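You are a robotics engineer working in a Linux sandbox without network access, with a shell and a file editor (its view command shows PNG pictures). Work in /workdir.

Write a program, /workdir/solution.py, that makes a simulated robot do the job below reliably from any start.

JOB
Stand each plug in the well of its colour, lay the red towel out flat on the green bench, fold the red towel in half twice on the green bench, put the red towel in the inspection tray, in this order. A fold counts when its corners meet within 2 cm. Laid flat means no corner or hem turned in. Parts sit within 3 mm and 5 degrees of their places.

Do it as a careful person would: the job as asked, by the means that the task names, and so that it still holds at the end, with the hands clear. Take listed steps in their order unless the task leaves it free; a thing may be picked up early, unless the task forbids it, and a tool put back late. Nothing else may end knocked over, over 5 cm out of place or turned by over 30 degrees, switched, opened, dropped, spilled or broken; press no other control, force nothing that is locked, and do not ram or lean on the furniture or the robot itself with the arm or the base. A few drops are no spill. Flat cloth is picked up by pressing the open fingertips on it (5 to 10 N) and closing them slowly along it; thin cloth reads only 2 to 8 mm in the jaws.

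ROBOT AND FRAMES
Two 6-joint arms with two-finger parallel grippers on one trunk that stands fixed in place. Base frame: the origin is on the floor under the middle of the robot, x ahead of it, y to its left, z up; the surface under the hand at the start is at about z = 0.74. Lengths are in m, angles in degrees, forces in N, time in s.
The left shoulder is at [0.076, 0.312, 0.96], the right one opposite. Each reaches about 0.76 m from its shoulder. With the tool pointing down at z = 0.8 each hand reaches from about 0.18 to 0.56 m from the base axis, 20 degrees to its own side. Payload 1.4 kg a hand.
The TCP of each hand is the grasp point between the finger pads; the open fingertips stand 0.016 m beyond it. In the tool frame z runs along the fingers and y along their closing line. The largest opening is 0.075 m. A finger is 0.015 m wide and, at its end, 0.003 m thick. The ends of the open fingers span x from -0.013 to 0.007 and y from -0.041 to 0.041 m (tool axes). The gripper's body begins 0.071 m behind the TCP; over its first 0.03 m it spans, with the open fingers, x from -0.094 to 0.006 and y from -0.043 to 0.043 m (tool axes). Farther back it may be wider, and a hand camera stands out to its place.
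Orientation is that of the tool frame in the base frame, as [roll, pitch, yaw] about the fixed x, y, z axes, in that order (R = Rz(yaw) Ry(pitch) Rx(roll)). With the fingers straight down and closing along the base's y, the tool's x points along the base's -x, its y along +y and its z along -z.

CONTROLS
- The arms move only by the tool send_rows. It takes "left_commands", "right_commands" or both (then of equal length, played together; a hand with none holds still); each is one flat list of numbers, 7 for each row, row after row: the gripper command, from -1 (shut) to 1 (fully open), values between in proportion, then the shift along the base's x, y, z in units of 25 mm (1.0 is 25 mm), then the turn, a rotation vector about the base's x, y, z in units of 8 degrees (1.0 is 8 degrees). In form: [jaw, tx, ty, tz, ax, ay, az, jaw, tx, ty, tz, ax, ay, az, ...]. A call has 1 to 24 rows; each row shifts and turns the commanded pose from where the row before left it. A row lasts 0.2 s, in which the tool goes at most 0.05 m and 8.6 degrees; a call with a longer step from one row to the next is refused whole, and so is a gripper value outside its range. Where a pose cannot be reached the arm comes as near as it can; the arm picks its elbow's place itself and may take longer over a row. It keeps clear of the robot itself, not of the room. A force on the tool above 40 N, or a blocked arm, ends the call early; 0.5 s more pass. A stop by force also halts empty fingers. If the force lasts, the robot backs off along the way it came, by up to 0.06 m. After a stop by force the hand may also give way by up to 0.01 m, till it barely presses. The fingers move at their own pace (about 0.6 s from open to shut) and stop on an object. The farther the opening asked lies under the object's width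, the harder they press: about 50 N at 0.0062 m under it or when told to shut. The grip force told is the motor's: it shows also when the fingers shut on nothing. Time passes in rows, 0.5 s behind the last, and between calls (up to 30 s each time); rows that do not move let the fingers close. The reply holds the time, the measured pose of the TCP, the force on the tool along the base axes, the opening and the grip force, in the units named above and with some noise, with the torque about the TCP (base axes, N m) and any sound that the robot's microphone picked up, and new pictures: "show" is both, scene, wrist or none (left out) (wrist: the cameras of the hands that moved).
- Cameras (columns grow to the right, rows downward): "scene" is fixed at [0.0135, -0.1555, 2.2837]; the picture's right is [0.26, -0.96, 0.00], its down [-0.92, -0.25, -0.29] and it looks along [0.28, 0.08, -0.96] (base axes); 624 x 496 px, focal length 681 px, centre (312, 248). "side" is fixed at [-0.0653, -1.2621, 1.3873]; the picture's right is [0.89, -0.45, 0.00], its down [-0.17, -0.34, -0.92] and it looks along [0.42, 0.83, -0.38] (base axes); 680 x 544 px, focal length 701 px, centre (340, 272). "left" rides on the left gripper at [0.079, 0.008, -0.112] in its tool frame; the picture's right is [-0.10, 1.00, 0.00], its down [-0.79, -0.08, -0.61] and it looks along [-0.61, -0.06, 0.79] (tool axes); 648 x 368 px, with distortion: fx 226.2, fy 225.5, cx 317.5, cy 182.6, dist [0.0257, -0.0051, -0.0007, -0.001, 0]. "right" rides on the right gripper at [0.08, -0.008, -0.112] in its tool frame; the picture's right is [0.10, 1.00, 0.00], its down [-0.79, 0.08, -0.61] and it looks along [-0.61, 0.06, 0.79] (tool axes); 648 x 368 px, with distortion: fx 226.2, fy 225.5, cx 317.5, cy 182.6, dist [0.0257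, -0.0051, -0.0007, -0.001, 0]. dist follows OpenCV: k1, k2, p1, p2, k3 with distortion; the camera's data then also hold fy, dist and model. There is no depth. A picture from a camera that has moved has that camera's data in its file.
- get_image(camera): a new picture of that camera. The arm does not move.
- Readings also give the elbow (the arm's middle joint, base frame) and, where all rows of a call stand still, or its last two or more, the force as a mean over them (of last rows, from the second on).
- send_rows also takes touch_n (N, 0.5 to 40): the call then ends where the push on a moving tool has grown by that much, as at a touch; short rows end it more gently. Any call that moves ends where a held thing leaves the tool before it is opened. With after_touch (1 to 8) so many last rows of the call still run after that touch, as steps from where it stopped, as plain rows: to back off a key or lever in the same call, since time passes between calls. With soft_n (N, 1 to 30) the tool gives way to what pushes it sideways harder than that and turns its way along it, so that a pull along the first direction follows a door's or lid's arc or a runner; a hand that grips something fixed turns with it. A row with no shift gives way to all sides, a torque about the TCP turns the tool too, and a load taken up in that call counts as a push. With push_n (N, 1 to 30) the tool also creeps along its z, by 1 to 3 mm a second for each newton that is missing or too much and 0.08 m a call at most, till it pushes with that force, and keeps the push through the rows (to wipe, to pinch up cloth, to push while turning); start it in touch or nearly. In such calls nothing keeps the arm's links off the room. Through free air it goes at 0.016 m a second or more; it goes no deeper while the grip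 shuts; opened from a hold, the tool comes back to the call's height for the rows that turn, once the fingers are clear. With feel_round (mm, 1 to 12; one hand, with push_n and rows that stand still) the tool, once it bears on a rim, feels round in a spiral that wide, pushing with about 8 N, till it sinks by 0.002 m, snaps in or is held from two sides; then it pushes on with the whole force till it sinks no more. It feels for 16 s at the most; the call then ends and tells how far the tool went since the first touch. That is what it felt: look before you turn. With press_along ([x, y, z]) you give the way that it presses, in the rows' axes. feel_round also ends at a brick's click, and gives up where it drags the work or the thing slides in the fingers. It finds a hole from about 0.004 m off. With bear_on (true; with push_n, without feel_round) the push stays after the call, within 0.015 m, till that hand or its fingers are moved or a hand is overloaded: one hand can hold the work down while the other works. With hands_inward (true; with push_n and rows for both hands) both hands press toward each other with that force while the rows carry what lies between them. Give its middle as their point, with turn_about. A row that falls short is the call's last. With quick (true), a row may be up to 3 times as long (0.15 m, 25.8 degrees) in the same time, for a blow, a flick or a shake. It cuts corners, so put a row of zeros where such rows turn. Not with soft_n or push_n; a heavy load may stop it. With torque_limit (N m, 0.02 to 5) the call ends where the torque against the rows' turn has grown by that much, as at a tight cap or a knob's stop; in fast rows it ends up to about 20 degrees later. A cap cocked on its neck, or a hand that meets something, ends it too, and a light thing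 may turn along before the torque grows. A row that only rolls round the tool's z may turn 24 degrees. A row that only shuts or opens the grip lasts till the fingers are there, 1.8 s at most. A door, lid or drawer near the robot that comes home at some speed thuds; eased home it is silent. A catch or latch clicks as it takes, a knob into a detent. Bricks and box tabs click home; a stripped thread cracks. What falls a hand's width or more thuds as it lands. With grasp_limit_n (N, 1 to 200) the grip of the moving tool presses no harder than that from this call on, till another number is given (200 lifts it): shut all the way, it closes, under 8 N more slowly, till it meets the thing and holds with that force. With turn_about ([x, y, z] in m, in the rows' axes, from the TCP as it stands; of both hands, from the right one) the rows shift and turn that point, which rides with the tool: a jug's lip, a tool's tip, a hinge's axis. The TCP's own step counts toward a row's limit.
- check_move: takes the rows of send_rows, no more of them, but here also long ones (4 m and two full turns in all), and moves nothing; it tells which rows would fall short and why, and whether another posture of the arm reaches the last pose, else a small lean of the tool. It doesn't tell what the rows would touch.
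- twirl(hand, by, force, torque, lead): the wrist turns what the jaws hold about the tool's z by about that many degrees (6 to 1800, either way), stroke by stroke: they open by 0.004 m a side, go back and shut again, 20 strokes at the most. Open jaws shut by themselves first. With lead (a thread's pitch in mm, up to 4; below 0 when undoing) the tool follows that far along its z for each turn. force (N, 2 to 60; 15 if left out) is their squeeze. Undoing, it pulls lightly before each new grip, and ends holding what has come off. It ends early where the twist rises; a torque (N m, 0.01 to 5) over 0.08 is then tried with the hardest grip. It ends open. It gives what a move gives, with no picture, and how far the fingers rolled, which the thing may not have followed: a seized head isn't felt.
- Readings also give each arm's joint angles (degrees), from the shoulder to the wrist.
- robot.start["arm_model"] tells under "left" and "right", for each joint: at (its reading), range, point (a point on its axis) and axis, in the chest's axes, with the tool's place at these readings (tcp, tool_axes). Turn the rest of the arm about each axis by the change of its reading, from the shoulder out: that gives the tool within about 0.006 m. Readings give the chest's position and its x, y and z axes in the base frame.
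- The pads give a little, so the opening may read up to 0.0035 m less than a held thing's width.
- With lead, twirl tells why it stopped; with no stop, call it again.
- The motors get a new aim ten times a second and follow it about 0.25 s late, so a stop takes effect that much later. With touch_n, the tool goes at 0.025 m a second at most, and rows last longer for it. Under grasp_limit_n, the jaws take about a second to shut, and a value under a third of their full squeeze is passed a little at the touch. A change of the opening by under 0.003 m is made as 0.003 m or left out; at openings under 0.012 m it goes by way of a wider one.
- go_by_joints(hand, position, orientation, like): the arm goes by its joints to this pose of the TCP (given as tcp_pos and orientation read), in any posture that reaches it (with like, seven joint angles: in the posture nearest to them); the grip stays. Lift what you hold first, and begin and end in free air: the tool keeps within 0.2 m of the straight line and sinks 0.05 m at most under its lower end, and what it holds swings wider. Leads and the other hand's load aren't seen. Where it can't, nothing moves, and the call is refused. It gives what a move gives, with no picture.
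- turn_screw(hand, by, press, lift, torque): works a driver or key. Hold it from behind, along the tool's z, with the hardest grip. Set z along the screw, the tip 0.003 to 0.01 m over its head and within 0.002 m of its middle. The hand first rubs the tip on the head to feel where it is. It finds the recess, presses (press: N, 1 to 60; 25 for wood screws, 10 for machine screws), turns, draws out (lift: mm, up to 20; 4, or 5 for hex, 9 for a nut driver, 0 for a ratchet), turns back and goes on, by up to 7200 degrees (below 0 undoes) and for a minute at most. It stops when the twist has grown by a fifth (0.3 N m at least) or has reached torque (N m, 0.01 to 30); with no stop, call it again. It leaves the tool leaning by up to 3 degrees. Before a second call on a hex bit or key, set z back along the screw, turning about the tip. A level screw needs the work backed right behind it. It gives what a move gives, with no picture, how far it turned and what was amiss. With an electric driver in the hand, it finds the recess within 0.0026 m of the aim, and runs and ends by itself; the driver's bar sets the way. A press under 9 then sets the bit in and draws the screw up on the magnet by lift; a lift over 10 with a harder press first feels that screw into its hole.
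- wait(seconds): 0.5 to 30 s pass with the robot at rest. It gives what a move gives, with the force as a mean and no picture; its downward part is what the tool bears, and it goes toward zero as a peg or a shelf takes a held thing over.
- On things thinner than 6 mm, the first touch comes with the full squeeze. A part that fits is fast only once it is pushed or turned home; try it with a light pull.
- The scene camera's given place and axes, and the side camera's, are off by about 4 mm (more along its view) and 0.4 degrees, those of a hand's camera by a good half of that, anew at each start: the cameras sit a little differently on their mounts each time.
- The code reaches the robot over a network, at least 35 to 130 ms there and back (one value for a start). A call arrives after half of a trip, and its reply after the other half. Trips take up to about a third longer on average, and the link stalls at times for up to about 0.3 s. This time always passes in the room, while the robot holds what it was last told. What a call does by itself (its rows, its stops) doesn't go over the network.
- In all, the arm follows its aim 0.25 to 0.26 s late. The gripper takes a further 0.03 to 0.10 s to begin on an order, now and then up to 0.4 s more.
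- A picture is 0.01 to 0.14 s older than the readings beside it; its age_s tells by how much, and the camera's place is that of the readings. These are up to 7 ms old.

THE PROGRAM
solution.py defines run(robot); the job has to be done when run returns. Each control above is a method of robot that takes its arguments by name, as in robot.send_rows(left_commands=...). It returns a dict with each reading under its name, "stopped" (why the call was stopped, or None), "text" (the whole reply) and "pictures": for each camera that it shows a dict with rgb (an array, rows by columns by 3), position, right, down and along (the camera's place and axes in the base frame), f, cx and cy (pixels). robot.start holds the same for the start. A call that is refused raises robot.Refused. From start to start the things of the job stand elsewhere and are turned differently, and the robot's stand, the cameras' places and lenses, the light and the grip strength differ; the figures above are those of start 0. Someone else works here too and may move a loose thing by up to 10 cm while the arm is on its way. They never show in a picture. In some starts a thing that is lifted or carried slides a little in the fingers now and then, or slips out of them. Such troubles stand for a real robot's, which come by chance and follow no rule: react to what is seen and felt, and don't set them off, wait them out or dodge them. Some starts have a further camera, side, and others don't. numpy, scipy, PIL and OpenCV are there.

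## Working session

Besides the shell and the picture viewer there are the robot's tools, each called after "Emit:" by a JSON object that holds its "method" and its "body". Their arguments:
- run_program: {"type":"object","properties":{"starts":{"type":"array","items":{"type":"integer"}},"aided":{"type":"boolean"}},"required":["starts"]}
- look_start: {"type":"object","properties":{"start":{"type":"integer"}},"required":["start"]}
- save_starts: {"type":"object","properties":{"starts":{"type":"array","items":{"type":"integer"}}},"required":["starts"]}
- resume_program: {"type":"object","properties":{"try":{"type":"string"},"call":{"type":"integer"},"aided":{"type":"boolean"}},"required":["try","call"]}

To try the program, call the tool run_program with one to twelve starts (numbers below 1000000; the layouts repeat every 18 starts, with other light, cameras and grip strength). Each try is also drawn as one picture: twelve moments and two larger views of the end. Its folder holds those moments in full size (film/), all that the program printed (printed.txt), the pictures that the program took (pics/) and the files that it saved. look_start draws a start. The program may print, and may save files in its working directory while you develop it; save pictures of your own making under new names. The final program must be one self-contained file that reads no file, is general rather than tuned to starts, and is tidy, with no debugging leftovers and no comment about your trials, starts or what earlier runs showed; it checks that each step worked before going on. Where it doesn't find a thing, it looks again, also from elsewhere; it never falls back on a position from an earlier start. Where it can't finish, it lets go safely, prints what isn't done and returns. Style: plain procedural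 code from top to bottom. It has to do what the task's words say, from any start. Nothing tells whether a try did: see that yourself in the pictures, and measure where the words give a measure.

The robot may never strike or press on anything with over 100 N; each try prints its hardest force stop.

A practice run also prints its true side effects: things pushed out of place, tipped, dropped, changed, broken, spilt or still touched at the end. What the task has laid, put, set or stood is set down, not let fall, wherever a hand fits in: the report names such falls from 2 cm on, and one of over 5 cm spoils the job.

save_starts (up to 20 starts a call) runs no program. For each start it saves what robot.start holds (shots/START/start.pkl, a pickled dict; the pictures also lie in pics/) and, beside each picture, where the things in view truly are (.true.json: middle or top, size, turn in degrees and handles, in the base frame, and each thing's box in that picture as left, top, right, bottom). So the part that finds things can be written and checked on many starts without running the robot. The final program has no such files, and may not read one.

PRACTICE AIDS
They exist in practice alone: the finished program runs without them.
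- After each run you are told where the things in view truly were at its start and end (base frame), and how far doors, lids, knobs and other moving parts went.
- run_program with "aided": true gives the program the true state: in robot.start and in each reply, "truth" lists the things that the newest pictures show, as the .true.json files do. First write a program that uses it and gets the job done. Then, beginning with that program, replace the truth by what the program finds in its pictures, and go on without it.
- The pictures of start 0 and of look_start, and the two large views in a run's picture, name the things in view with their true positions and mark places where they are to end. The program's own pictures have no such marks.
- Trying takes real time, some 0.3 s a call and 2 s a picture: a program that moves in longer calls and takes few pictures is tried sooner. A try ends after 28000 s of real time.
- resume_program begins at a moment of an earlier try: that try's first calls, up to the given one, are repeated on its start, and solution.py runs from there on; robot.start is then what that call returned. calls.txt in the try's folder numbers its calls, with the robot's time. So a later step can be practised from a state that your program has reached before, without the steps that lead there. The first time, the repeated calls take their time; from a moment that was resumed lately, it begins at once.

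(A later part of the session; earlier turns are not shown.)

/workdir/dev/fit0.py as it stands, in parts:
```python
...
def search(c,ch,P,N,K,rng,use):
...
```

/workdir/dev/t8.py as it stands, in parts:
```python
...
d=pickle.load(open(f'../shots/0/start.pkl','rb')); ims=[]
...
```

Emit:
{"method": "run_program", "body": {"starts": [20,63,49,59,80,79,18,28,71,30,31,22], "aided": true}}

```text
start 20: the program ran to its end; ended at 631 s after 430 calls; force stops 0; side effects: kt white on the floor; kt yellow on the floor; kt orange on the floor; kt green on the floor; kt black on the floor; kt yellow was dropped, not set down; picture: runs/119_start20/film.png
truly, at the start (base frame, m): white setting plug middle [0.621, 0.112, 0.768], turned 6.0 degrees; yellow setting plug middle [0.265, 0.163, 0.768], turned -144.0 degrees; orange setting plug middle [0.527, 0.217, 0.768], turned 103.0 degrees; green setting plug middle [0.441, 0.154, 0.768], turned -73.0 degrees; blue setting plug middle [0.661, 0.29, 0.768], turned -126.0 degrees; black setting plug middle [0.409, 0.214, 0.768], turned -71.0 degrees; red towel middle [0.349, 0.006, 0.758], its own corners [[0.382, 0.002, 0.741], [0.411, -0.108, 0.752], [0.309, 0.059, 0.741], [0.335, 0.137, 0.741]], 24% lying open; green bench top [0.548, -0.13, 0.74], turned -90.0 degrees; inspection tray top [0.447, -0.42, 0.744], turned -90.0 degrees; inspection tray middle [0.408, -0.42, 0.752], turned -90.0 degrees; inspection leaflet middle [0.704, -0.142, 0.873], turned -92.0 degrees
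truly, at the end (base frame, m): yellow setting plug middle [0.229, 0.606, 0.009], turned 154.0 degrees; blue setting plug middle [0.562, 0.28, 0.768], turned -130.0 degrees; red towel middle [0.417, -0.424, 0.751], its own corners [[0.471, -0.321, 0.752], [0.473, -0.322, 0.752], [0.472, -0.319, 0.756], [0.466, -0.315, 0.753]], 24% lying open; green bench top [0.548, -0.13, 0.74], turned -90.0 degrees; inspection tray top [0.447, -0.42, 0.744], turned -90.0 degrees; inspection tray middle [0.408, -0.42, 0.752], turned -90.0 degrees
ng again with the towel: no edge of the towel can be reached
Starting again with the towel: no edge of the towel can be reached
Starting again with the towel: no edge of the towel can be reached
Starting again with the towel: no edge of the towel can be reached
Starting again with the towel: no edge of the towel can be reached
Starting again with the towel: no edge of the towel can be reached
Starting again with the towel: no edge of the towel can be reached
Starting again with the towel: no edge of the towel can be reached
Starting again with the towel: no edge of the towel can be reached
Starting again with the towel: no edge of the towel can be reached
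Starting again with the towel: no edge of the towel can be reached
Starting again with the towel: no edge of the towel can be reached
Starting again with the towel: no edge of the towel can be reached
Starting again with the towel: no edge of the towel can be reached
Starting again with the towel: no edge of the towel can be reached
Starting again with the towel: no edge of the towel can be reached
Starting again with the towel: no edge of the towel can be reached
Starting again with the towel: no edge of the towel can be reached
Starting again with the towel: no edge of the towel can be reached
Starting again with the towel: no edge of the towel can be reached
Starting again with the towel: no edge of the towel can be reached
Starting again with the towel: no edge of the towel can be reached
Starting again with the towel: no edge of the towel can be reached
Starting again with the towel: no edge of the towel can be reached
Starting again with the towel: no edge of the towel can be reached
Starting again with the towel: no edge of the towel can be reached
Starting again with the towel: no edge of the towel can be reached
Starting again with the towel: no edge of the towel can be reached
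Starting again with the towel: no edge of the towel can be reached
Starting again with the towel: no edge of the towel can be reached
Starting again with the towel: no edge of the towel can be reached
Starting again with the towel: no edge of the towel can be reached
Starting again with the towel: no edge of the towel can be reached
Starting again with the towel: no edge of the towel can be reached
Starting again with the towel: no edge of the towel can be reached
Starting again with the towel: no edge of the towel can be reached
Stopped: the towel would not lie flat
Not done: towel flattened, folded twice and in the tray

start 63: the program ran to its end; ended at 584 s after 389 calls; force stops 0; side effects: kt white on the floor; kt orange on the floor; kt green on the floor; kt blue on the floor; kt black on the floor; kt yellow is still touched; picture: runs/119_start63/film.png
truly, at the start (base frame, m): white setting plug middle [0.594, 0.304, 0.768], turned -74.0 degrees; yellow setting plug middle [0.523, 0.215, 0.768], turned 48.0 degrees; orange setting plug middle [0.318, 0.245, 0.768], turned 145.0 degrees; green setting plug middle [0.429, 0.241, 0.768], turned -25.0 degrees; blue setting plug middle [0.576, 0.196, 0.768], turned 146.0 degrees; black setting plug middle [0.38, 0.467, 0.768], turned -142.0 degrees; red towel middle [0.446, 0.096, 0.758], its own corners [[0.476, 0.098, 0.741], [0.557, 0.024, 0.756], [0.403, 0.113, 0.741], [0.408, 0.211, 0.741]], 27% lying open; green bench top [0.598, 0.02, 0.74], turned -90.0 degrees; inspection tray top [0.497, -0.27, 0.744], turned -90.0 degrees; inspection tray middle [0.458, -0.27, 0.752], turned -90.0 degrees
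truly, at the end (base frame, m): yellow setting plug middle [0.124, 0.371, 0.865], turned -16.0 degrees; green setting plug middle [0.119, 1.226, 0.012], turned 155.0 degrees; blue setting plug middle [0.242, 1.201, 0.013], turned 4.0 degrees; red towel middle [0.504, -0.264, 0.748], its own corners [[0.586, -0.176, 0.75], [0.587, -0.177, 0.746], [0.592, -0.179, 0.745], [0.583, -0.192, 0.76]], 26% lying open; green bench top [0.598, 0.02, 0.74], turned -90.0 degrees; inspection tray top [0.497, -0.27, 0.744], turned -90.0 degrees; inspection tray middle [0.458, -0.27, 0.752], turned -90.0 degrees
ng again with the towel: no edge of the towel can be reached
Starting again with the towel: no edge of the towel can be reached
Starting again with the towel: no edge of the towel can be reached
Starting again with the towel: no edge of the towel can be reached
Starting again with the towel: no edge of the towel can be reached
Starting again with the towel: no edge of the towel can be reached
Starting again with the towel: no edge of the towel can be reached
Starting again with the towel: no edge of the towel can be reached
Starting again with the towel: no edge of the towel can be reached
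Starting again with the towel: no edge of the towel can be reached
Starting again with the towel: no edge of the towel can be reached
Starting again with the towel: no edge of the towel can be reached
Starting again with the towel: no edge of the towel can be reached
Starting again with the towel: no edge of the towel can be reached
Starting again with the towel: no edge of the towel can be reached
Starting again with the towel: no edge of the towel can be reached
Starting again with the towel: no edge of the towel can be reached
Starting again with the towel: no edge of the towel can be reached
Starting again with the towel: no edge of the towel can be reached
Starting again with the towel: no edge of the towel can be reached
Starting again with the towel: no edge of the towel can be reached
Starting again with the towel: no edge of the towel can be reached
Starting again with the towel: no edge of the towel can be reached
Starting again with the towel: no edge of the towel can be reached
Starting again with the towel: no edge of the towel can be reached
Starting again with the towel: no edge of the towel can be reached
Starting again with the towel: no edge of the towel can be reached
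Starting again with the towel: no edge of the towel can be reached
Starting again with the towel: no edge of the towel can be reached
Starting again with the towel: no edge of the towel can be reached
Starting again with the towel: no edge of the towel can be reached
Starting again with the towel: no edge of the towel can be reached
Starting again with the towel: no edge of the towel can be reached
Starting again with the towel: no edge of the towel can be reached
Starting again with the towel: no edge of the towel can be reached
Starting again with the towel: no edge of the towel can be reached
Stopped: the towel would not lie flat
Not done: towel flattened, folded twice and in the tray

start 49: the program ran to its end; ended at 880 s after 500 calls; force stops 0; side effects: kt white on the floor; kt yellow on the floor; kt orange on the floor; kt green on the floor; kt blue on the floor; kt black on the floor; picture: runs/119_start49/film.png
truly, at the start (base frame, m): white setting plug middle [0.705, 0.332, 0.768], turned -172.0 degrees; yellow setting plug middle [0.364, 0.211, 0.768], turned 100.0 degrees; orange setting plug middle [0.442, 0.265, 0.768], turned 32.0 degrees; green setting plug middle [0.302, 0.299, 0.768], turned -173.0 degrees; blue setting plug middle [0.515, 0.287, 0.768], turned 118.0 degrees; black setting plug middle [0.45, 0.349, 0.768], turned 36.0 degrees; red towel middle [0.35, 0.074, 0.758], its own corners [[0.375, 0.084, 0.741], [0.457, 0.005, 0.758], [0.271, 0.073, 0.741], [0.223, 0.165, 0.741]], 25% lying open; green bench top [0.548, -0.03, 0.74], turned -90.0 degrees; inspection tray top [0.447, -0.32, 0.744], turned -90.0 degrees; inspection tray middle [0.408, -0.32, 0.752], turned -90.0 degrees
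truly, at the end (base frame, m): white setting plug middle [0.264, 1.369, 0.008], turned 178.0 degrees; green setting plug middle [-0.031, 0.897, 0.012], turned -149.0 degrees; blue setting plug middle [0.065, 1.208, 0.013], turned -171.0 degrees; black setting plug middle [0.293, 0.986, 0.014], turned 40.0 degrees; red towel middle [0.402, 0.002, 0.743], its own corners [[0.219, -0.066, 0.741], [0.229, -0.086, 0.745], [0.585, -0.084, 0.741], [0.575, -0.081, 0.741]], 51% lying open; green bench top [0.548, -0.03, 0.74], turned -90.0 degrees; inspection tray top [0.447, -0.32, 0.744], turned -90.0 degrees; inspection leaflet middle [0.735, -0.125, 0.873], turned -80.0 degrees; inspection tray middle [0.408, -0.32, 0.752], turned -90.0 degrees
The towel is not as it should be; starting again from flat.
call cap

start 59: the program ran to its end; ended at 582 s after 404 calls; force stops 0; side effects: kt yellow on the floor; kt green on the floor; kt blue on the floor; kt black on the floor; kt orange is still touched; kt green was dropped, not set down; picture: runs/119_start59/film.png
truly, at the start (base frame, m): white setting plug middle [0.359, 0.187, 0.768], turned -33.0 degrees; yellow setting plug middle [0.316, 0.2, 0.768], turned -112.0 degrees; orange setting plug middle [0.542, 0.149, 0.768], turned 27.0 degrees; green setting plug middle [0.463, 0.13, 0.768], turned -95.0 degrees; blue setting plug middle [0.477, 0.247, 0.768], turned -91.0 degrees; black setting plug middle [0.356, 0.131, 0.768], turned -125.0 degrees; red towel middle [0.462, -0.087, 0.76], its own corners [[0.484, -0.096, 0.741], [0.523, -0.2, 0.755], [0.392, -0.033, 0.741], [0.467, 0.024, 0.741]], 21% lying open; green bench top [0.598, -0.18, 0.74], turned -90.0 degrees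; inspection tray top [0.497, -0.47, 0.744], turned -90.0 degrees; inspection tray middle [0.458, -0.47, 0.752], turned -90.0 degrees
truly, at the end (base frame, m): white setting plug middle [0.309, 0.208, 0.749], turned 83.0 degrees; black setting plug middle [0.185, 0.589, 0.028], turned -47.0 degrees; red towel middle [0.515, -0.465, 0.748], its own corners [[0.608, -0.392, 0.748], [0.61, -0.396, 0.745], [0.61, -0.394, 0.758], [0.606, -0.391, 0.753]], 26% lying open; green bench top [0.598, -0.18, 0.74], turned -90.0 degrees; inspection tray top [0.497, -0.47, 0.744], turned -90.0 degrees; inspection tray middle [0.458, -0.47, 0.752], turned -90.0 degrees
ng again with the towel: no edge of the towel can be reached
Starting again with the towel: no edge of the towel can be reached
Starting again with the towel: no edge of the towel can be reached
Starting again with the towel: no edge of the towel can be reached
Starting again with the towel: no edge of the towel can be reached
Starting again with the towel: no edge of the towel can be reached
Starting again with the towel: no edge of the towel can be reached
Starting again with the towel: no edge of the towel can be reached
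Starting again with the towel: no edge of the towel can be reached
Starting again with the towel: no edge of the towel can be reached
Starting again with the towel: no edge of the towel can be reached
Starting again with the towel: no edge of the towel can be reached
Starting again with the towel: no edge of the towel can be reached
Starting again with the towel: no edge of the towel can be reached
Starting again with the towel: no edge of the towel can be reached
Starting again with the towel: no edge of the towel can be reached
Starting again with the towel: no edge of the towel can be reached
Starting again with the towel: no edge of the towel can be reached
Starting again with the towel: no edge of the towel can be reached
Starting again with the towel: no edge of the towel can be reached
Starting again with the towel: no edge of the towel can be reached
Starting again with the towel: no edge of the towel can be reached
Starting again with the towel: no edge of the towel can be reached
Starting again with the towel: no edge of the towel can be reached
Starting again with the towel: no edge of the towel can be reached
Starting again with the towel: no edge of the towel can be reached
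Starting again with the towel: no edge of the towel can be reached
Starting again with the towel: no edge of the towel can be reached
Starting again with the towel: no edge of the towel can be reached
Starting again with the towel: no edge of the towel can be reached
Starting again with the towel: no edge of the towel can be reached
Starting again with the towel: no edge of the towel can be reached
Starting again with the towel: no edge of the towel can be reached
Starting again with the towel: no edge of the towel can be reached
Starting again with the towel: no edge of the towel can be reached
Starting again with the towel: no edge of the towel can be reached
Stopped: the towel would not lie flat
Not done: towel flattened, folded twice and in the tray

start 80: the program ran to its end; ended at 919 s after 500 calls; force stops 0; side effects: kt white on the floor; kt yellow on the floor; kt blue on the floor; kt black on the floor; kt green is still touched; kt towel is still touched; picture: runs/119_start80/film.png
truly, at the start (base frame, m): white setting plug middle [0.403, 0.33, 0.768], turned 75.0 degrees; yellow setting plug middle [0.625, 0.302, 0.768], turned 171.0 degrees; orange setting plug middle [0.577, 0.373, 0.768], turned 108.0 degrees; green setting plug middle [0.695, 0.293, 0.768], turned -113.0 degrees; blue setting plug middle [0.55, 0.084, 0.768], turned 148.0 degrees; black setting plug middle [0.281, 0.305, 0.768], turned -84.0 degrees; red towel middle [0.456, 0.0, 0.759], its own corners [[0.483, 0.005, 0.741], [0.57, -0.045, 0.752], [0.392, -0.01, 0.741], [0.355, 0.081, 0.741]], 22% lying open; green bench top [0.598, -0.08, 0.74], turned -90.0 degrees; inspection tray top [0.497, -0.37, 0.744], turned -90.0 degrees; inspection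 tray middle [0.458, -0.37, 0.752], turned -90.0 degrees
truly, at the end (base frame, m): green setting plug middle [0.138, 0.398, 0.868], turned 140.0 degrees; blue setting plug middle [-0.252, 0.701, 0.013], turned 55.0 degrees; black setting plug middle [0.265, 0.902, 0.013], turned -58.0 degrees; red towel middle [0.419, 0.144, 0.797], its own corners [[0.425, 0.335, 0.746], [0.387, 0.085, 0.741], [0.437, 0.08, 0.997], [0.449, 0.107, 0.743]], 29% lying open; green bench top [0.598, -0.08, 0.74], turned -90.0 degrees; inspection tray top [0.497, -0.37, 0.744], turned -90.0 degrees
The towel is not as it should be; starting again from flat.
The towel is not as it should be; starting again from flat.
call cap

start 79: the program ran to its end; ended at 648 s after 443 calls; force stops 0; side effects: kt white on the floor; kt yellow on the floor; kt orange on the floor; kt black on the floor; kt orange was dropped, not set down; kt yellow was dropped, not set down; picture: runs/119_start79/film.png
truly, at the start (base frame, m): white setting plug middle [0.707, 0.467, 0.768], turned -52.0 degrees; yellow setting plug middle [0.333, 0.413, 0.768], turned 90.0 degrees; orange setting plug middle [0.522, 0.375, 0.768], turned -20.0 degrees; green setting plug middle [0.414, 0.453, 0.768], turned 10.0 degrees; blue setting plug middle [0.6, 0.386, 0.768], turned -123.0 degrees; black setting plug middle [0.306, 0.336, 0.768], turned 174.0 degrees; red towel middle [0.467, 0.256, 0.761], its own corners [[0.489, 0.259, 0.741], [0.561, 0.174, 0.757], [0.412, 0.286, 0.757], [0.397, 0.374, 0.741]], 21% lying open; green bench top [0.598, 0.12, 0.74], turned -90.0 degrees; inspection tray top [0.497, -0.17, 0.744], turned -90.0 degrees; inspection tray middle [0.458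, -0.17, 0.752], turned -90.0 degrees
truly, at the end (base frame, m): white setting plug middle [0.005, 1.373, 0.008], turned 130.0 degrees; green setting plug middle [0.3, 0.481, 0.752], turned 159.0 degrees; blue setting plug middle [0.639, 0.41, 0.768], turned -123.0 degrees; black setting plug middle [-0.176, 1.214, 0.016], turned -1.0 degrees; red towel middle [0.485, -0.164, 0.749], its own corners [[0.562, -0.07, 0.754], [0.557, -0.066, 0.753], [0.564, -0.081, 0.745], [0.565, -0.083, 0.751]], 26% lying open; green bench top [0.598, 0.12, 0.74], turned -90.0 degrees; inspection tray top [0.497, -0.17, 0.744], turned -90.0 degrees; inspection tray middle [0.458, -0.17, 0.752], turned -90.0 degrees
ng again with the towel: no edge of the towel can be reached
Starting again with the towel: no edge of the towel can be reached
Starting again with the towel: no edge of the towel can be reached
Starting again with the towel: no edge of the towel can be reached
Starting again with the towel: no edge of the towel can be reached
Starting again with the towel: no edge of the towel can be reached
Starting again with the towel: no edge of the towel can be reached
Starting again with the towel: no edge of the towel can be reached
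Starting again with the towel: no edge of the towel can be reached
Starting again with the towel: no edge of the towel can be reached
Starting again with the towel: no edge of the towel can be reached
Starting again with the towel: no edge of the towel can be reached
Starting again with the towel: no edge of the towel can be reached
Starting again with the towel: no edge of the towel can be reached
Starting again with the towel: no edge of the towel can be reached
Starting again with the towel: no edge of the towel can be reached
Starting again with the towel: no edge of the towel can be reached
Starting again with the towel: no edge of the towel can be reached
Starting again with the towel: no edge of the towel can be reached
Starting again with the towel: no edge of the towel can be reached
Starting again with the towel: no edge of the towel can be reached
Starting again with the towel: no edge of the towel can be reached
Starting again with the towel: no edge of the towel can be reached
Starting again with the towel: no edge of the towel can be reached
Starting again with the towel: no edge of the towel can be reached
Starting again with the towel: no edge of the towel can be reached
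Starting again with the towel: no edge of the towel can be reached
Starting again with the towel: no edge of the towel can be reached
Starting again with the towel: no edge of the towel can be reached
Starting again with the towel: no edge of the towel can be reached
Starting again with the towel: no edge of the towel can be reached
Starting again with the towel: no edge of the towel can be reached
Starting again with the towel: no edge of the towel can be reached
Starting again with the towel: no edge of the towel can be reached
Starting again with the towel: no edge of the towel can be reached
Starting again with the towel: no edge of the towel can be reached
Stopped: the towel would not lie flat
Not done: towel flattened, folded twice and in the tray

start 18: the program ran to its end; ended at 618 s after 400 calls; force stops 0; side effects: kt white on the floor; kt yellow on the floor; kt green on the floor; kt blue on the floor; kt black on the floor; kt orange is still touched; picture: runs/119_start18/film.png
truly, at the start (base frame, m): white setting plug middle [0.318, 0.309, 0.768], turned -30.0 degrees; yellow setting plug middle [0.687, 0.296, 0.768], turned -27.0 degrees; orange setting plug middle [0.59, 0.327, 0.768], turned -151.0 degrees; green setting plug middle [0.267, 0.227, 0.768], turned 3.0 degrees; blue setting plug middle [0.408, 0.246, 0.768], turned -118.0 degrees; black setting plug middle [0.359, 0.365, 0.768], turned 67.0 degrees; red towel middle [0.366, 0.099, 0.758], its own corners [[0.391, 0.105, 0.741], [0.464, 0.022, 0.759], [0.309, 0.124, 0.751], [0.295, 0.215, 0.741]], 23% lying open; green bench top [0.548, -0.03, 0.74], turned -90.0 degrees; inspection tray top [0.447, -0.32, 0.744], turned -90.0 degrees; inspection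 tray middle [0.408, -0.32, 0.752], turned -90.0 degrees; inspection leaflet middle [0.744, -0.063, 0.873], turned -84.0 degrees
truly, at the end (base frame, m): blue setting plug middle [0.264, 1.0, 0.013], turned 17.0 degrees; black setting plug middle [0.119, 0.44, 0.013], turned -138.0 degrees; red towel middle [0.45, -0.31, 0.747], its own corners [[0.525, -0.218, 0.754], [0.531, -0.223, 0.754], [0.534, -0.225, 0.745], [0.525, -0.232, 0.751]], 26% lying open; green bench top [0.548, -0.03, 0.74], turned -90.0 degrees; inspection tray top [0.447, -0.32, 0.744], turned -90.0 degrees; inspection tray middle [0.408, -0.32, 0.752], turned -90.0 degrees
ng again with the towel: no edge of the towel can be reached
Starting again with the towel: no edge of the towel can be reached
Starting again with the towel: no edge of the towel can be reached
Starting again with the towel: no edge of the towel can be reached
Starting again with the towel: no edge of the towel can be reached
Starting again with the towel: no edge of the towel can be reached
Starting again with the towel: no edge of the towel can be reached
Starting again with the towel: no edge of the towel can be reached
Starting again with the towel: no edge of the towel can be reached
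Starting again with the towel: no edge of the towel can be reached
Starting again with the towel: no edge of the towel can be reached
Starting again with the towel: no edge of the towel can be reached
Starting again with the towel: no edge of the towel can be reached
Starting again with the towel: no edge of the towel can be reached
Starting again with the towel: no edge of the towel can be reached
Starting again with the towel: no edge of the towel can be reached
Starting again with the towel: no edge of the towel can be reached
Starting again with the towel: no edge of the towel can be reached
Starting again with the towel: no edge of the towel can be reached
Starting again with the towel: no edge of the towel can be reached
Starting again with the towel: no edge of the towel can be reached
Starting again with the towel: no edge of the towel can be reached
Starting again with the towel: no edge of the towel can be reached
Starting again with the towel: no edge of the towel can be reached
Starting again with the towel: no edge of the towel can be reached
Starting again with the towel: no edge of the towel can be reached
Starting again with the towel: no edge of the towel can be reached
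Starting again with the towel: no edge of the towel can be reached
Starting again with the towel: no edge of the towel can be reached
Starting again with the towel: no edge of the towel can be reached
Starting again with the towel: no edge of the towel can be reached
Starting again with the towel: no edge of the towel can be reached
Starting again with the towel: no edge of the towel can be reached
Starting again with the towel: no edge of the towel can be reached
Starting again with the towel: no edge of the towel can be reached
Starting again with the towel: no edge of the towel can be reached
Stopped: the towel would not lie flat
Not done: towel flattened, folded twice and in the tray

start 28: the program ran to its end; ended at 917 s after 500 calls; force stops 0; side effects: kt yellow on the floor; kt orange on the floor; kt blue on the floor; kt black on the floor; kt white is still touched; kt green is still touched; picture: runs/119_start28/film.png
truly, at the start (base frame, m): white setting plug middle [0.574, 0.347, 0.768], turned -68.0 degrees; yellow setting plug middle [0.419, 0.424, 0.768], turned 82.0 degrees; orange setting plug middle [0.477, 0.212, 0.768], turned 174.0 degrees; green setting plug middle [0.651, 0.379, 0.768], turned 84.0 degrees; blue setting plug middle [0.293, 0.341, 0.768], turned -39.0 degrees; black setting plug middle [0.426, 0.375, 0.768], turned -24.0 degrees; red towel middle [0.476, 0.158, 0.761], its own corners [[0.506, 0.166, 0.741], [0.58, 0.09, 0.756], [0.402, 0.168, 0.741], [0.382, 0.271, 0.742]], 24% lying open; green bench top [0.598, 0.02, 0.74], turned -90.0 degrees; inspection tray top [0.497, -0.27, 0.744], turned -90.0 degrees; inspection tray middle [0.458, -0.27, 0.752], turned -90.0 degrees
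truly, at the end (base frame, m): white setting plug middle [0.146, 0.389, 0.865], turned -169.0 degrees; yellow setting plug middle [0.423, 1.078, 0.009], turned 41.0 degrees; green setting plug middle [0.102, 0.399, 0.884], turned 162.0 degrees; blue setting plug middle [0.126, 1.184, 0.015], turned 40.0 degrees; black setting plug middle [0.117, 0.44, 0.016], turned -6.0 degrees; red towel middle [0.487, 0.079, 0.786], its own corners [[0.615, 0.26, 0.741], [0.419, 0.227, 0.918], [0.42, -0.118, 0.896], [0.611, -0.063, 0.741]], 59% lying open; green bench top [0.598, 0.02, 0.74], turned -90.0 degrees; inspection tray top [0.497, -0.27, 0.744], turned -90.0 degrees; inspection tray middle [0.458, -0.27, 0.752], turned -90.0 degrees; inspection leaflet middle [0.769, -0.095, 0.873], turned -87.0 degrees
The towel is not as it should be; starting again from flat.
Starting again with the towel: it slipped out of the left hand
call cap

start 71: the program ran to its end; ended at 634 s after 420 calls; force stops 0; side effects: kt white on the floor; kt yellow on the floor; kt orange on the floor; kt green on the floor; kt blue on the floor; kt black on the floor; picture: runs/119_start71/film.png
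truly, at the start (base frame, m): white setting plug middle [0.469, 0.254, 0.768], turned -156.0 degrees; yellow setting plug middle [0.366, 0.202, 0.768], turned -69.0 degrees; orange setting plug middle [0.634, 0.201, 0.768], turned 170.0 degrees; green setting plug middle [0.484, 0.191, 0.768], turned -59.0 degrees; blue setting plug middle [0.682, 0.169, 0.768], turned -165.0 degrees; black setting plug middle [0.388, 0.126, 0.768], turned 45.0 degrees; red towel middle [0.426, -0.045, 0.761], its own corners [[0.448, -0.043, 0.741], [0.511, -0.125, 0.76], [0.376, -0.023, 0.741], [0.352, 0.061, 0.747]], 20% lying open; green bench top [0.648, -0.13, 0.74], turned -90.0 degrees; inspection tray top [0.547, -0.42, 0.744], turned -90.0 degrees; inspection tray middle [0.508, -0.42, 0.752], turned -90.0 degrees
truly, at the end (base frame, m): green setting plug middle [0.161, 0.805, 0.012], turned -4.0 degrees; blue setting plug middle [-0.064, 0.49, 0.015], turned 29.0 degrees; black setting plug middle [0.209, 0.529, 0.028], turned -98.0 degrees; red towel middle [0.566, -0.412, 0.748], its own corners [[0.659, -0.334, 0.747], [0.66, -0.336, 0.745], [0.663, -0.344, 0.745], [0.661, -0.342, 0.757]], 25% lying open; green bench top [0.648, -0.13, 0.74], turned -90.0 degrees; inspection tray top [0.547, -0.42, 0.744], turned -90.0 degrees; inspection tray middle [0.508, -0.42, 0.752], turned -90.0 degrees
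ng again with the towel: no edge of the towel can be reached
Starting again with the towel: no edge of the towel can be reached
Starting again with the towel: no edge of the towel can be reached
Starting again with the towel: no edge of the towel can be reached
Starting again with the towel: no edge of the towel can be reached
Starting again with the towel: no edge of the towel can be reached
Starting again with the towel: no edge of the towel can be reached
Starting again with the towel: no edge of the towel can be reached
Starting again with the towel: no edge of the towel can be reached
Starting again with the towel: no edge of the towel can be reached
Starting again with the towel: no edge of the towel can be reached
Starting again with the towel: no edge of the towel can be reached
Starting again with the towel: no edge of the towel can be reached
Starting again with the towel: no edge of the towel can be reached
Starting again with the towel: no edge of the towel can be reached
Starting again with the towel: no edge of the towel can be reached
Starting again with the towel: no edge of the towel can be reached
Starting again with the towel: no edge of the towel can be reached
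Starting again with the towel: no edge of the towel can be reached
Starting again with the towel: no edge of the towel can be reached
Starting again with the towel: no edge of the towel can be reached
Starting again with the towel: no edge of the towel can be reached
Starting again with the towel: no edge of the towel can be reached
Starting again with the towel: no edge of the towel can be reached
Starting again with the towel: no edge of the towel can be reached
Starting again with the towel: no edge of the towel can be reached
Starting again with the towel: no edge of the towel can be reached
Starting again with the towel: no edge of the towel can be reached
Starting again with the towel: no edge of the towel can be reached
Starting again with the towel: no edge of the towel can be reached
Starting again with the towel: no edge of the towel can be reached
Starting again with the towel: no edge of the towel can be reached
Starting again with the towel: no edge of the towel can be reached
Starting again with the towel: no edge of the towel can be reached
Starting again with the towel: no edge of the towel can be reached
Starting again with the towel: no edge of the towel can be reached
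Stopped: the towel would not lie flat
Not done: towel flattened, folded twice and in the tray

start 30: the program ran to its end; ended at 886 s after 500 calls; force stops 0; side effects: none; picture: runs/119_start30/film.png
truly, at the start (base frame, m): white setting plug middle [0.325, 0.283, 0.768], turned 27.0 degrees; yellow setting plug middle [0.533, 0.31, 0.768], turned 163.0 degrees; orange setting plug middle [0.417, 0.279, 0.768], turned 159.0 degrees; green setting plug middle [0.455, 0.207, 0.768], turned -61.0 degrees; blue setting plug middle [0.681, 0.32, 0.768], turned 149.0 degrees; black setting plug middle [0.411, 0.138, 0.768], turned -64.0 degrees; red towel middle [0.436, 0.061, 0.759], its own corners [[0.485, 0.07, 0.741], [0.518, -0.04, 0.757], [0.371, 0.094, 0.741], [0.415, 0.189, 0.777]], 28% lying open; green bench top [0.598, -0.08, 0.74], turned -90.0 degrees; inspection tray top [0.497, -0.37, 0.744], turned -90.0 degrees; inspection tray middle [0.458, -0.37, 0.752], turned -90.0 degrees
truly, at the end (base frame, m): white setting plug middle [0.344, -0.268, 0.776], turned -138.0 degrees; yellow setting plug middle [0.344, -0.308, 0.776], turned 0.0 degrees; orange setting plug middle [0.344, -0.348, 0.776], turned -16.0 degrees; green setting plug middle [0.344, -0.388, 0.776], turned 76.0 degrees; blue setting plug middle [0.344, -0.428, 0.776], turned -61.0 degrees; black setting plug middle [0.344, -0.468, 0.776], turned -106.0 degrees; red towel middle [0.415, 0.044, 0.742], its own corners [[0.244, -0.131, 0.745], [0.592, -0.126, 0.741], [0.588, 0.222, 0.744], [0.235, 0.21, 0.752]], 97% lying open; green bench top [0.598, -0.08, 0.74], turned -90.0 degrees; inspection tray top [0.497, -0.37, 0.744], turned -90.0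 degrees; inspection tray middle [0.458, -0.37, 0.752], turned -90.0 degrees
call cap

start 31: the program ran to its end; ended at 804 s after 500 calls; force stops 0; side effects: kt towel is still touched; picture: runs/119_start31/film.png
truly, at the start (base frame, m): white setting plug middle [0.705, 0.332, 0.768], turned -172.0 degrees; yellow setting plug middle [0.365, 0.21, 0.768], turned 100.0 degrees; orange setting plug middle [0.442, 0.265, 0.768], turned 32.0 degrees; green setting plug middle [0.302, 0.299, 0.768], turned -173.0 degrees; blue setting plug middle [0.515, 0.287, 0.768], turned 118.0 degrees; black setting plug middle [0.45, 0.348, 0.768], turned 36.0 degrees; red towel middle [0.35, 0.074, 0.758], its own corners [[0.375, 0.084, 0.741], [0.457, 0.004, 0.758], [0.271, 0.073, 0.741], [0.223, 0.165, 0.741]], 25% lying open; green bench top [0.548, -0.03, 0.74], turned -90.0 degrees; inspection tray top [0.447, -0.32, 0.744], turned -90.0 degrees; inspection tray middle [0.408, -0.32, 0.752], turned -90.0 degrees; inspection leaflet middle [0.735, -0.125, 0.873], turned -80.0 degrees
truly, at the end (base frame, m): white setting plug middle [0.294, -0.218, 0.776], turned 165.0 degrees; yellow setting plug middle [0.294, -0.258, 0.776], turned 3.0 degrees; orange setting plug middle [0.294, -0.298, 0.776], turned -149.0 degrees; green setting plug middle [0.294, -0.338, 0.776], turned 30.0 degrees; blue setting plug middle [0.294, -0.378, 0.776], turned -60.0 degrees; black setting plug middle [0.294, -0.418, 0.776], turned -90.0 degrees; red towel middle [0.4, 0.023, 0.765], its own corners [[0.237, -0.048, 0.741], [0.242, -0.05, 0.742], [0.572, -0.005, 0.744], [0.566, -0.007, 0.741]], 37% lying open; green bench top [0.548, -0.03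, 0.74], turned -90.0 degrees; inspection tray top [0.447, -0.32, 0.744], turned -90.0 degrees; inspection tray middle [0.408, -0.32, 0.752], turned -90.0 degrees; inspection leaflet middle [0.735, -0.125, 0.873], turned -80.0 degrees
call cap

start 22: the program ran to its end; ended at 863 s after 500 calls; force stops 1, the hardest at 40 N; side effects: kt towel is still touched; picture: runs/119_start22/film.png
truly, at the start (base frame, m): white setting plug middle [0.525, 0.079, 0.768], turned 179.0 degrees; yellow setting plug middle [0.493, 0.199, 0.768], turned 60.0 degrees; orange setting plug middle [0.728, 0.174, 0.768], turned 74.0 degrees; green setting plug middle [0.587, 0.031, 0.768], turned -170.0 degrees; blue setting plug middle [0.695, 0.104, 0.768], turned -94.0 degrees; black setting plug middle [0.344, 0.108, 0.768], turned -169.0 degrees; red towel middle [0.451, -0.1, 0.758], its own corners [[0.479, -0.095, 0.741], [0.57, -0.155, 0.751], [0.362, -0.089, 0.741], [0.358, 0.009, 0.741]], 26% lying open; green bench top [0.598, -0.18, 0.74], turned -90.0 degrees; inspection tray top [0.497, -0.47, 0.744], turned -90.0 degrees; inspection tray middle [0.458, -0.47, 0.752], turned -90.0 degrees
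truly, at the end (base frame, m): white setting plug middle [0.344, -0.368, 0.776], turned 165.0 degrees; yellow setting plug middle [0.344, -0.408, 0.776], turned -89.0 degrees; orange setting plug middle [0.344, -0.448, 0.776], turned 14.0 degrees; green setting plug middle [0.344, -0.488, 0.776], turned 115.0 degrees; blue setting plug middle [0.344, -0.528, 0.776], turned 116.0 degrees; black setting plug middle [0.344, -0.568, 0.776], turned 101.0 degrees; red towel middle [0.449, 0.012, 0.76], its own corners [[0.291, -0.059, 0.741], [0.617, -0.032, 0.744], [0.615, -0.036, 0.746], [0.287, -0.06, 0.742]], 40% lying open; green bench top [0.598, -0.18, 0.74], turned -90.0 degrees; inspection tray top [0.497, -0.47, 0.744], turned -90.0 degrees; inspection leaflet middle [0.793, -0.258, 0.873], turned -99.0 degrees; inspection tray middle [0.458, -0.47, 0.752], turned -90.0 degrees
call cap
```

```bash
cd /workdir; cat > dev/m3.py <<'E'
import re,sys,itertools,numpy as np
for s in sys.argv[2:]:
    print('===',s); out=[]
    for l in open('/workdir/runs/%s_start%s/notes.txt'%(sys.argv[1],s)):
        c=l.split()[0]
        m=re.search(r'TOWEL (\w+) \[([^\]]*)\] open ([\d.]+)',l)
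        if m:
            C=np.array(m.group(2).split(),float).reshape(4,3); h=sorted(np.linalg.norm((a-b)[:2]) for a,b in itertools.combinations(C,2)); d=sorted(np.linalg.norm(a-b) for a,b in itertools.combinations(C,2))
            last='%s(%s)'%(m.group(3),'%d/%d'%(h[-1]*1e3,d[-1]*1e3) if h[-1]<.08 else '%d,%d'%(h[0]*1e3,h[1]*1e3) if h[1]<.06 else '')
        elif 'CHECKPOINT' in l:
            n=l.split()[2]
            if n not in('cal','plugs'): t='%s%s %s'%(c,'' if n[0]=='s' else n,last); 
            else: t=c+n
            if not out or out[-1].split(']')[-1]!=t.split(']')[-1]: out.append(t)
        elif re.search(r'SHAPE',l): out.append(re.sub(r'\.\d+(?=[ \]\n])','',l.split('SHAPE')[1][8:].strip()))
        elif re.search(r'\] (DRAG|BY HEM|COMB|IRON|STRETCH|RESULT|VARIANT|CRASH)',l): out.append(' '.join(l.split()[1:3])[:12] if 'RESULT' in l or 'VARIANT' in l else l.split()[1])
        elif 'SLIPPED' in l:
            if 'no edge' not in l: out.append(l.strip()[:70])
        elif 'STOP' in l and 'as much' not in l: out.append(l.strip()[:80])
        elif 'pinched' in l and out and any(k in ' '.join(out[-5:]) for k in('fold_again','draw_into')): out.append('w%s'%re.search(r' w ([\d.]+)',l).group(1)[3:])
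    t=' | '.join(out); print(re.sub(r'(DRAG \| )(\[\d+\] [\d.]+\([\d/,]*\) \| DRAG \| ){5,}',r'\1... ',t)[:1500])
E
python3 dev/m3.py 119 20 63 49 59 80 79 18 28 71 30 31 22
```

```text
=== 20
VARIANT 0.01 | [33]cal | [75]plugs | [77] 0.24() | DRAG | [175] 0.89() | COMB | [207] 1.0() | [209]fold_once 1.0() | [237]turn_half 0.52(2,4) | [172 174 353 354] 8.2369 | [259]fold_again 0.52(2,5) | [174 174 352  352] 9.194 | w038 | w043 | [294]turn_quarter 0.26(15/15) | [173  175 177 182] 7.8526 | [309]draw_into_tray 0.26(16/16) | [173 176 179 182] 7.5869 | w04 | [330]end 0.24(9/9) | [147 178 181  189] 19.5583 | RESULT False | [332] 0.24(9/9) | DRAG | ... [430] 0.24(9/9) | DRAG
=== 63
VARIANT 0.02 | [36]cal | [74]plugs | [76] 0.27() | DRAG | [162] 0.98() | [164]fold_once 0.98() | [195]turn_half 0.52(2,2) | 174 176 352 353] 6.4791 | [216]fold_again 0.52(1,3) | [171 176 354 354] 8.5452 | w034 | w044 | [252]turn_quarter 0.26(7/16) | [174 176  176 178] 7.6855 | [267]draw_into_tray 0.26(6/16) | [173 174 176 178] 6.693 | w049 | [289]end 0.26(16/21) | [171 177 178 181] 7.1193 | RESULT True | [291] 0.26(16/21) | DRAG | ... [389] 0.26(16/21) | DRAG
=== 49
VARIANT 0.01 | [35]cal | [75]plugs | [77] 0.25() | DRAG | [178] 0.87() | COMB | [217] 1.0() | STRETCH | [240] 0.99() | [242]fold_once 0.99() | [273]turn_half 0.51(3,5) | [170 177  353 355] 6.3659 | [296]fold_again 0.51(4,5) | [172 172 353 356] 7.7563 | w029 | w019 | w019 | [334]fold_again 0.37(4,4) | RESULT False | [336] 0.37(4,4) | DRAG | w022 | w016 | [418] 0.83() | COMB | [450] 1.0() | [452]fold_once 1.0() | [483]turn_half 0.51(9,20) | [167 174 356 361] 12.5223
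=== 59
VARIANT 0.02 | [33]cal | [39] STOP stopped in row 3 (left hand): the held thing left the tool; the comman | [71]plugs | [73] 0.21() | DRAG | [148] 0.89() | COMB | [183] 0.99() | [185]fold_once 0.99() | [213]turn_half 0.51(4,4) | 173 177 353 354] 6.2225 | [233]fold_again 0.51(2,4) | [172 173 355 355] 5.8008 | w035 | w035 | [267]turn_quarter 0.26(12/14) | [172  176 176 179] 8.8331 | [282]draw_into_tray 0.27(12/14) | [174 177 178 181] 9.6795 | w078 | [304]end 0.26(6/13) | [174 179 181 182] 9.0462 | RESULT True | [306] 0.26(6/13) | DRAG | ... [404] 0.26(6/13) | DRAG
=== 80
VARIANT 0.01 | [34]cal | [76]plugs | [78] 0.22() | DRAG | [151] 0.81() | COMB | [184] 0.99() | [186]fold_once 0.99() | [214]turn_half 0.51(4,5) | [175 176 353 355] 4.3454 | [234]fold_again 0.51(3,5) | [173 174 354 356] 4.7569 | w026 | w | w | [271]fold_again 0.39(3,4) | RESULT False | [273] 0.39(3,4) | DRAG | w022 | w02 | [348] 0.85() | COMB | [385] 0.99() | [387]fold_once 0.99() | [418]turn_half 0.51(2,4) | [175  175 352 356] 8.9342 | [439]fold_again 0.51(2,4) | [173 175 354 356] 7.3101 | w026 | w04 | [472]turn_quarter 0.27(48/48) | [172 178 185 197] 17.4249 | RESULT False | [474] 0.27(48/48) | DRAG
=== 79
VARIANT 0.02 | [32]cal | [71]plugs | [73] 0.21() | DRAG | [158] 0.87() | COMB | [193] 0.99() | IRON | [207] 0.99() | IRON | [221] 0.99() | [223]fold_once 0.99() | [254]turn_half 0.51(1,3) | [175 176 348 352 ] 9.9053 | [272]fold_again 0.5(1,2) | [172 173 347 356] 7.5299 | w027 | w04 | [308]turn_quarter 0.26(20/21) | [168 177 179 185] 8.1919 | [323]draw_into_tray 0.25(21/22) | [169 176 179 183] 7.9266 | w029 | [343]end 0.26(18/18) | [162 175  182 190] 10.6918 | RESULT True | [345] 0.26(18/18) | DRAG | ... [443] 0.26(18/18) | DRAG
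=== 18
VARIANT 0.01 | [36]cal | [77]plugs | [79] 0.23() | DRAG | [164] 0.98() | IRON | [181] 0.98() | [183]fold_once 0.98() | [210]turn_half 0.51(1,3) | [173 174 353 356] 10.811 | [230]fold_again 0.51(2,2) | [175 176 354 357 ] 11.133 | w032 | w037 | [263]turn_quarter 0.27(14/16) | [177 177 179 181] 10.0688 | [280]draw_into_tray 0.27(13/15) | [177 178 179 183] 9.6002 | w074 | [300]end 0.26(14/14) | [178 179 181 184] 9.1283 | RESULT True | [302] 0.26(14/14) | DRAG | ... [400] 0.26(14/14) | DRAG
=== 28
VARIANT 0.02 | [35]cal | [74]plugs | [76] 0.24() | DRAG | [151] 0.81() | COMB | [188] 1.0() | [190]fold_once 1.0() | [219]turn_half 0.51(0,2) | [176.    176 354 356] 6.3396 | [242]fold_again 0.51(1,2) | [173 174 355   355] 5.8571 | w029 | w104 | w041 | [286]turn_quarter 0.29(66/66) | [177 185 190 196] 18.9377 | RESULT False | [288] 0.29(66/66) | DRAG | [344] 0.53() | DRAG | [410] STOP stopped in row 15 (left hand): the held thing left the tool; the comm | [410] SLIPPED Slipped('it slipped out of the left hand') | [419] 0.66() | BY | [459] 0.69() | BY
=== 71
VARIANT 0.01 | [34]cal | [76]plugs | [78] 0.2() | DRAG | [160] 0.82() | COMB | [196] 1.0() | [198]fold_once 1.0() | [227]turn_half 0.52(2,3) | [173 173 350 352  ] 8.8535 | [250]fold_again 0.52(2,2) | [169   172 354 354  ] 6.4877 | w034 | w036 | [283]turn_quarter 0.27(17/17) | [170 178 181 186] 11.447 | [298]draw_into_tray 0.27(16/16) | [171 175 179 181 ] 10.6326 | w028 | [320]end 0.25(10/13) | [162 177 183 184] 10.2185 | RESULT True | [322] 0.25(10/13) | DRAG | ... [420] 0.25(10/13) | DRAG
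=== 30
VARIANT 0.02 | [33]cal | [362]plugs | [365] 0.17(32,38) | DRAG | [451] 0.94() | IRON | IRON | IRON | [486] 0.96() | IRON | [500] 0.97()
=== 31
VARIANT 0.02 | [36]cal | [300]plugs | [303] 0.25() | DRAG | [381] 0.8() | COMB | [419] 0.98() | [421]fold_once 0.98() | [449]turn_half 0.51(4,6) | [171 174 353  355] 5.2926 | [470]fold_again 0.51(5,6) | [170 173 352 355] 6.3896 | w024 | w | w
=== 22
VARIANT 0.02 | [33]cal | [253] STOP stopped in row 5 (left hand): the force on the tool passed its limit  | [296]plugs | [299] 0.26() | DRAG | [378] 0.84() | COMB | [413] 1.0() | IRON | IRON | [433] 1.0() | [435]fold_once 1.0() | [460]turn_half 0.51(5,5) | [175 176 354 356] 6.1596 | [478]fold_again 0.51(4,5) | [172 175 355 356] 6.1086 | w022 | w
```

```bash
cd /workdir; cat > dev/m4.py <<'E'
import sys,re,glob,cv2,numpy as np,json,os
ims=[]
for s in sys.argv[2:]:
    d='/workdir/runs/%s_start%s/'%(sys.argv[1],s); L=open(d+'notes.txt').read().split('\n')
    calls=[l for l in open(d+'calls.txt') if 'get_image' in l and 'left' in l]
    gi=[int(re.search(r'\d+',l).group()) for l in calls]; pics=sorted(glob.glob(d+'pics/*_left.png'))
    for i,l in enumerate(L):
        if 'CHECKPOINT fold_again' in l:
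            p=[x for x in L[i:i+12] if 'pinched left' in x]; f=[x for x in L[i:i+4] if 'FOLD 1' in x]
            if not p or not f: continue
            c=int(p[0].split()[0][1:-1]); k=min(range(len(gi)),key=lambda k:abs(gi[k]-c-1))
            print(s,c,gi[k],len(gi),len(pics),re.sub(r'np.float64\([\d.]+\)|array','',f[0])[:70],p[0][18:])
            im=cv2.imread(pics[len(pics)-len(gi)+k])[60:290,170:470]; im=cv2.resize(im,None,fx=1.5,fy=1.5,interpolation=cv2.INTER_CUBIC)
            cv2.putText(im,'%s %s'%(s,re.search(r' w ([\d.]+)',p[0]).group(1)),(3,16),0,0.6,(0,255,255),2); ims.append(im)
cols=4
while len(ims)%cols: ims.append(ims[0]*0)
cv2.imwrite('/workdir/dev/a.png',np.vstack([np.hstack(ims[i:i+cols]) for i in range(0,len(ims),cols)]))
E
python3 dev/m4.py 119 20 63 59 18 71 49 28 79 80 31 22
```

```text
Traceback (most recent call last):
  File "/workdir/dev/m4.py", line 11, in <module>
    c=int(p[0].split()[0][1:-1]); k=min(range(len(gi)),key=lambda k:abs(gi[k]-c-1))
                                    ~~~^^^^^^^^^^^^^^^^^^^^^^^^^^^^^^^^^^^^^^^^^^^^
ValueError: min() iterable argument is empty
```

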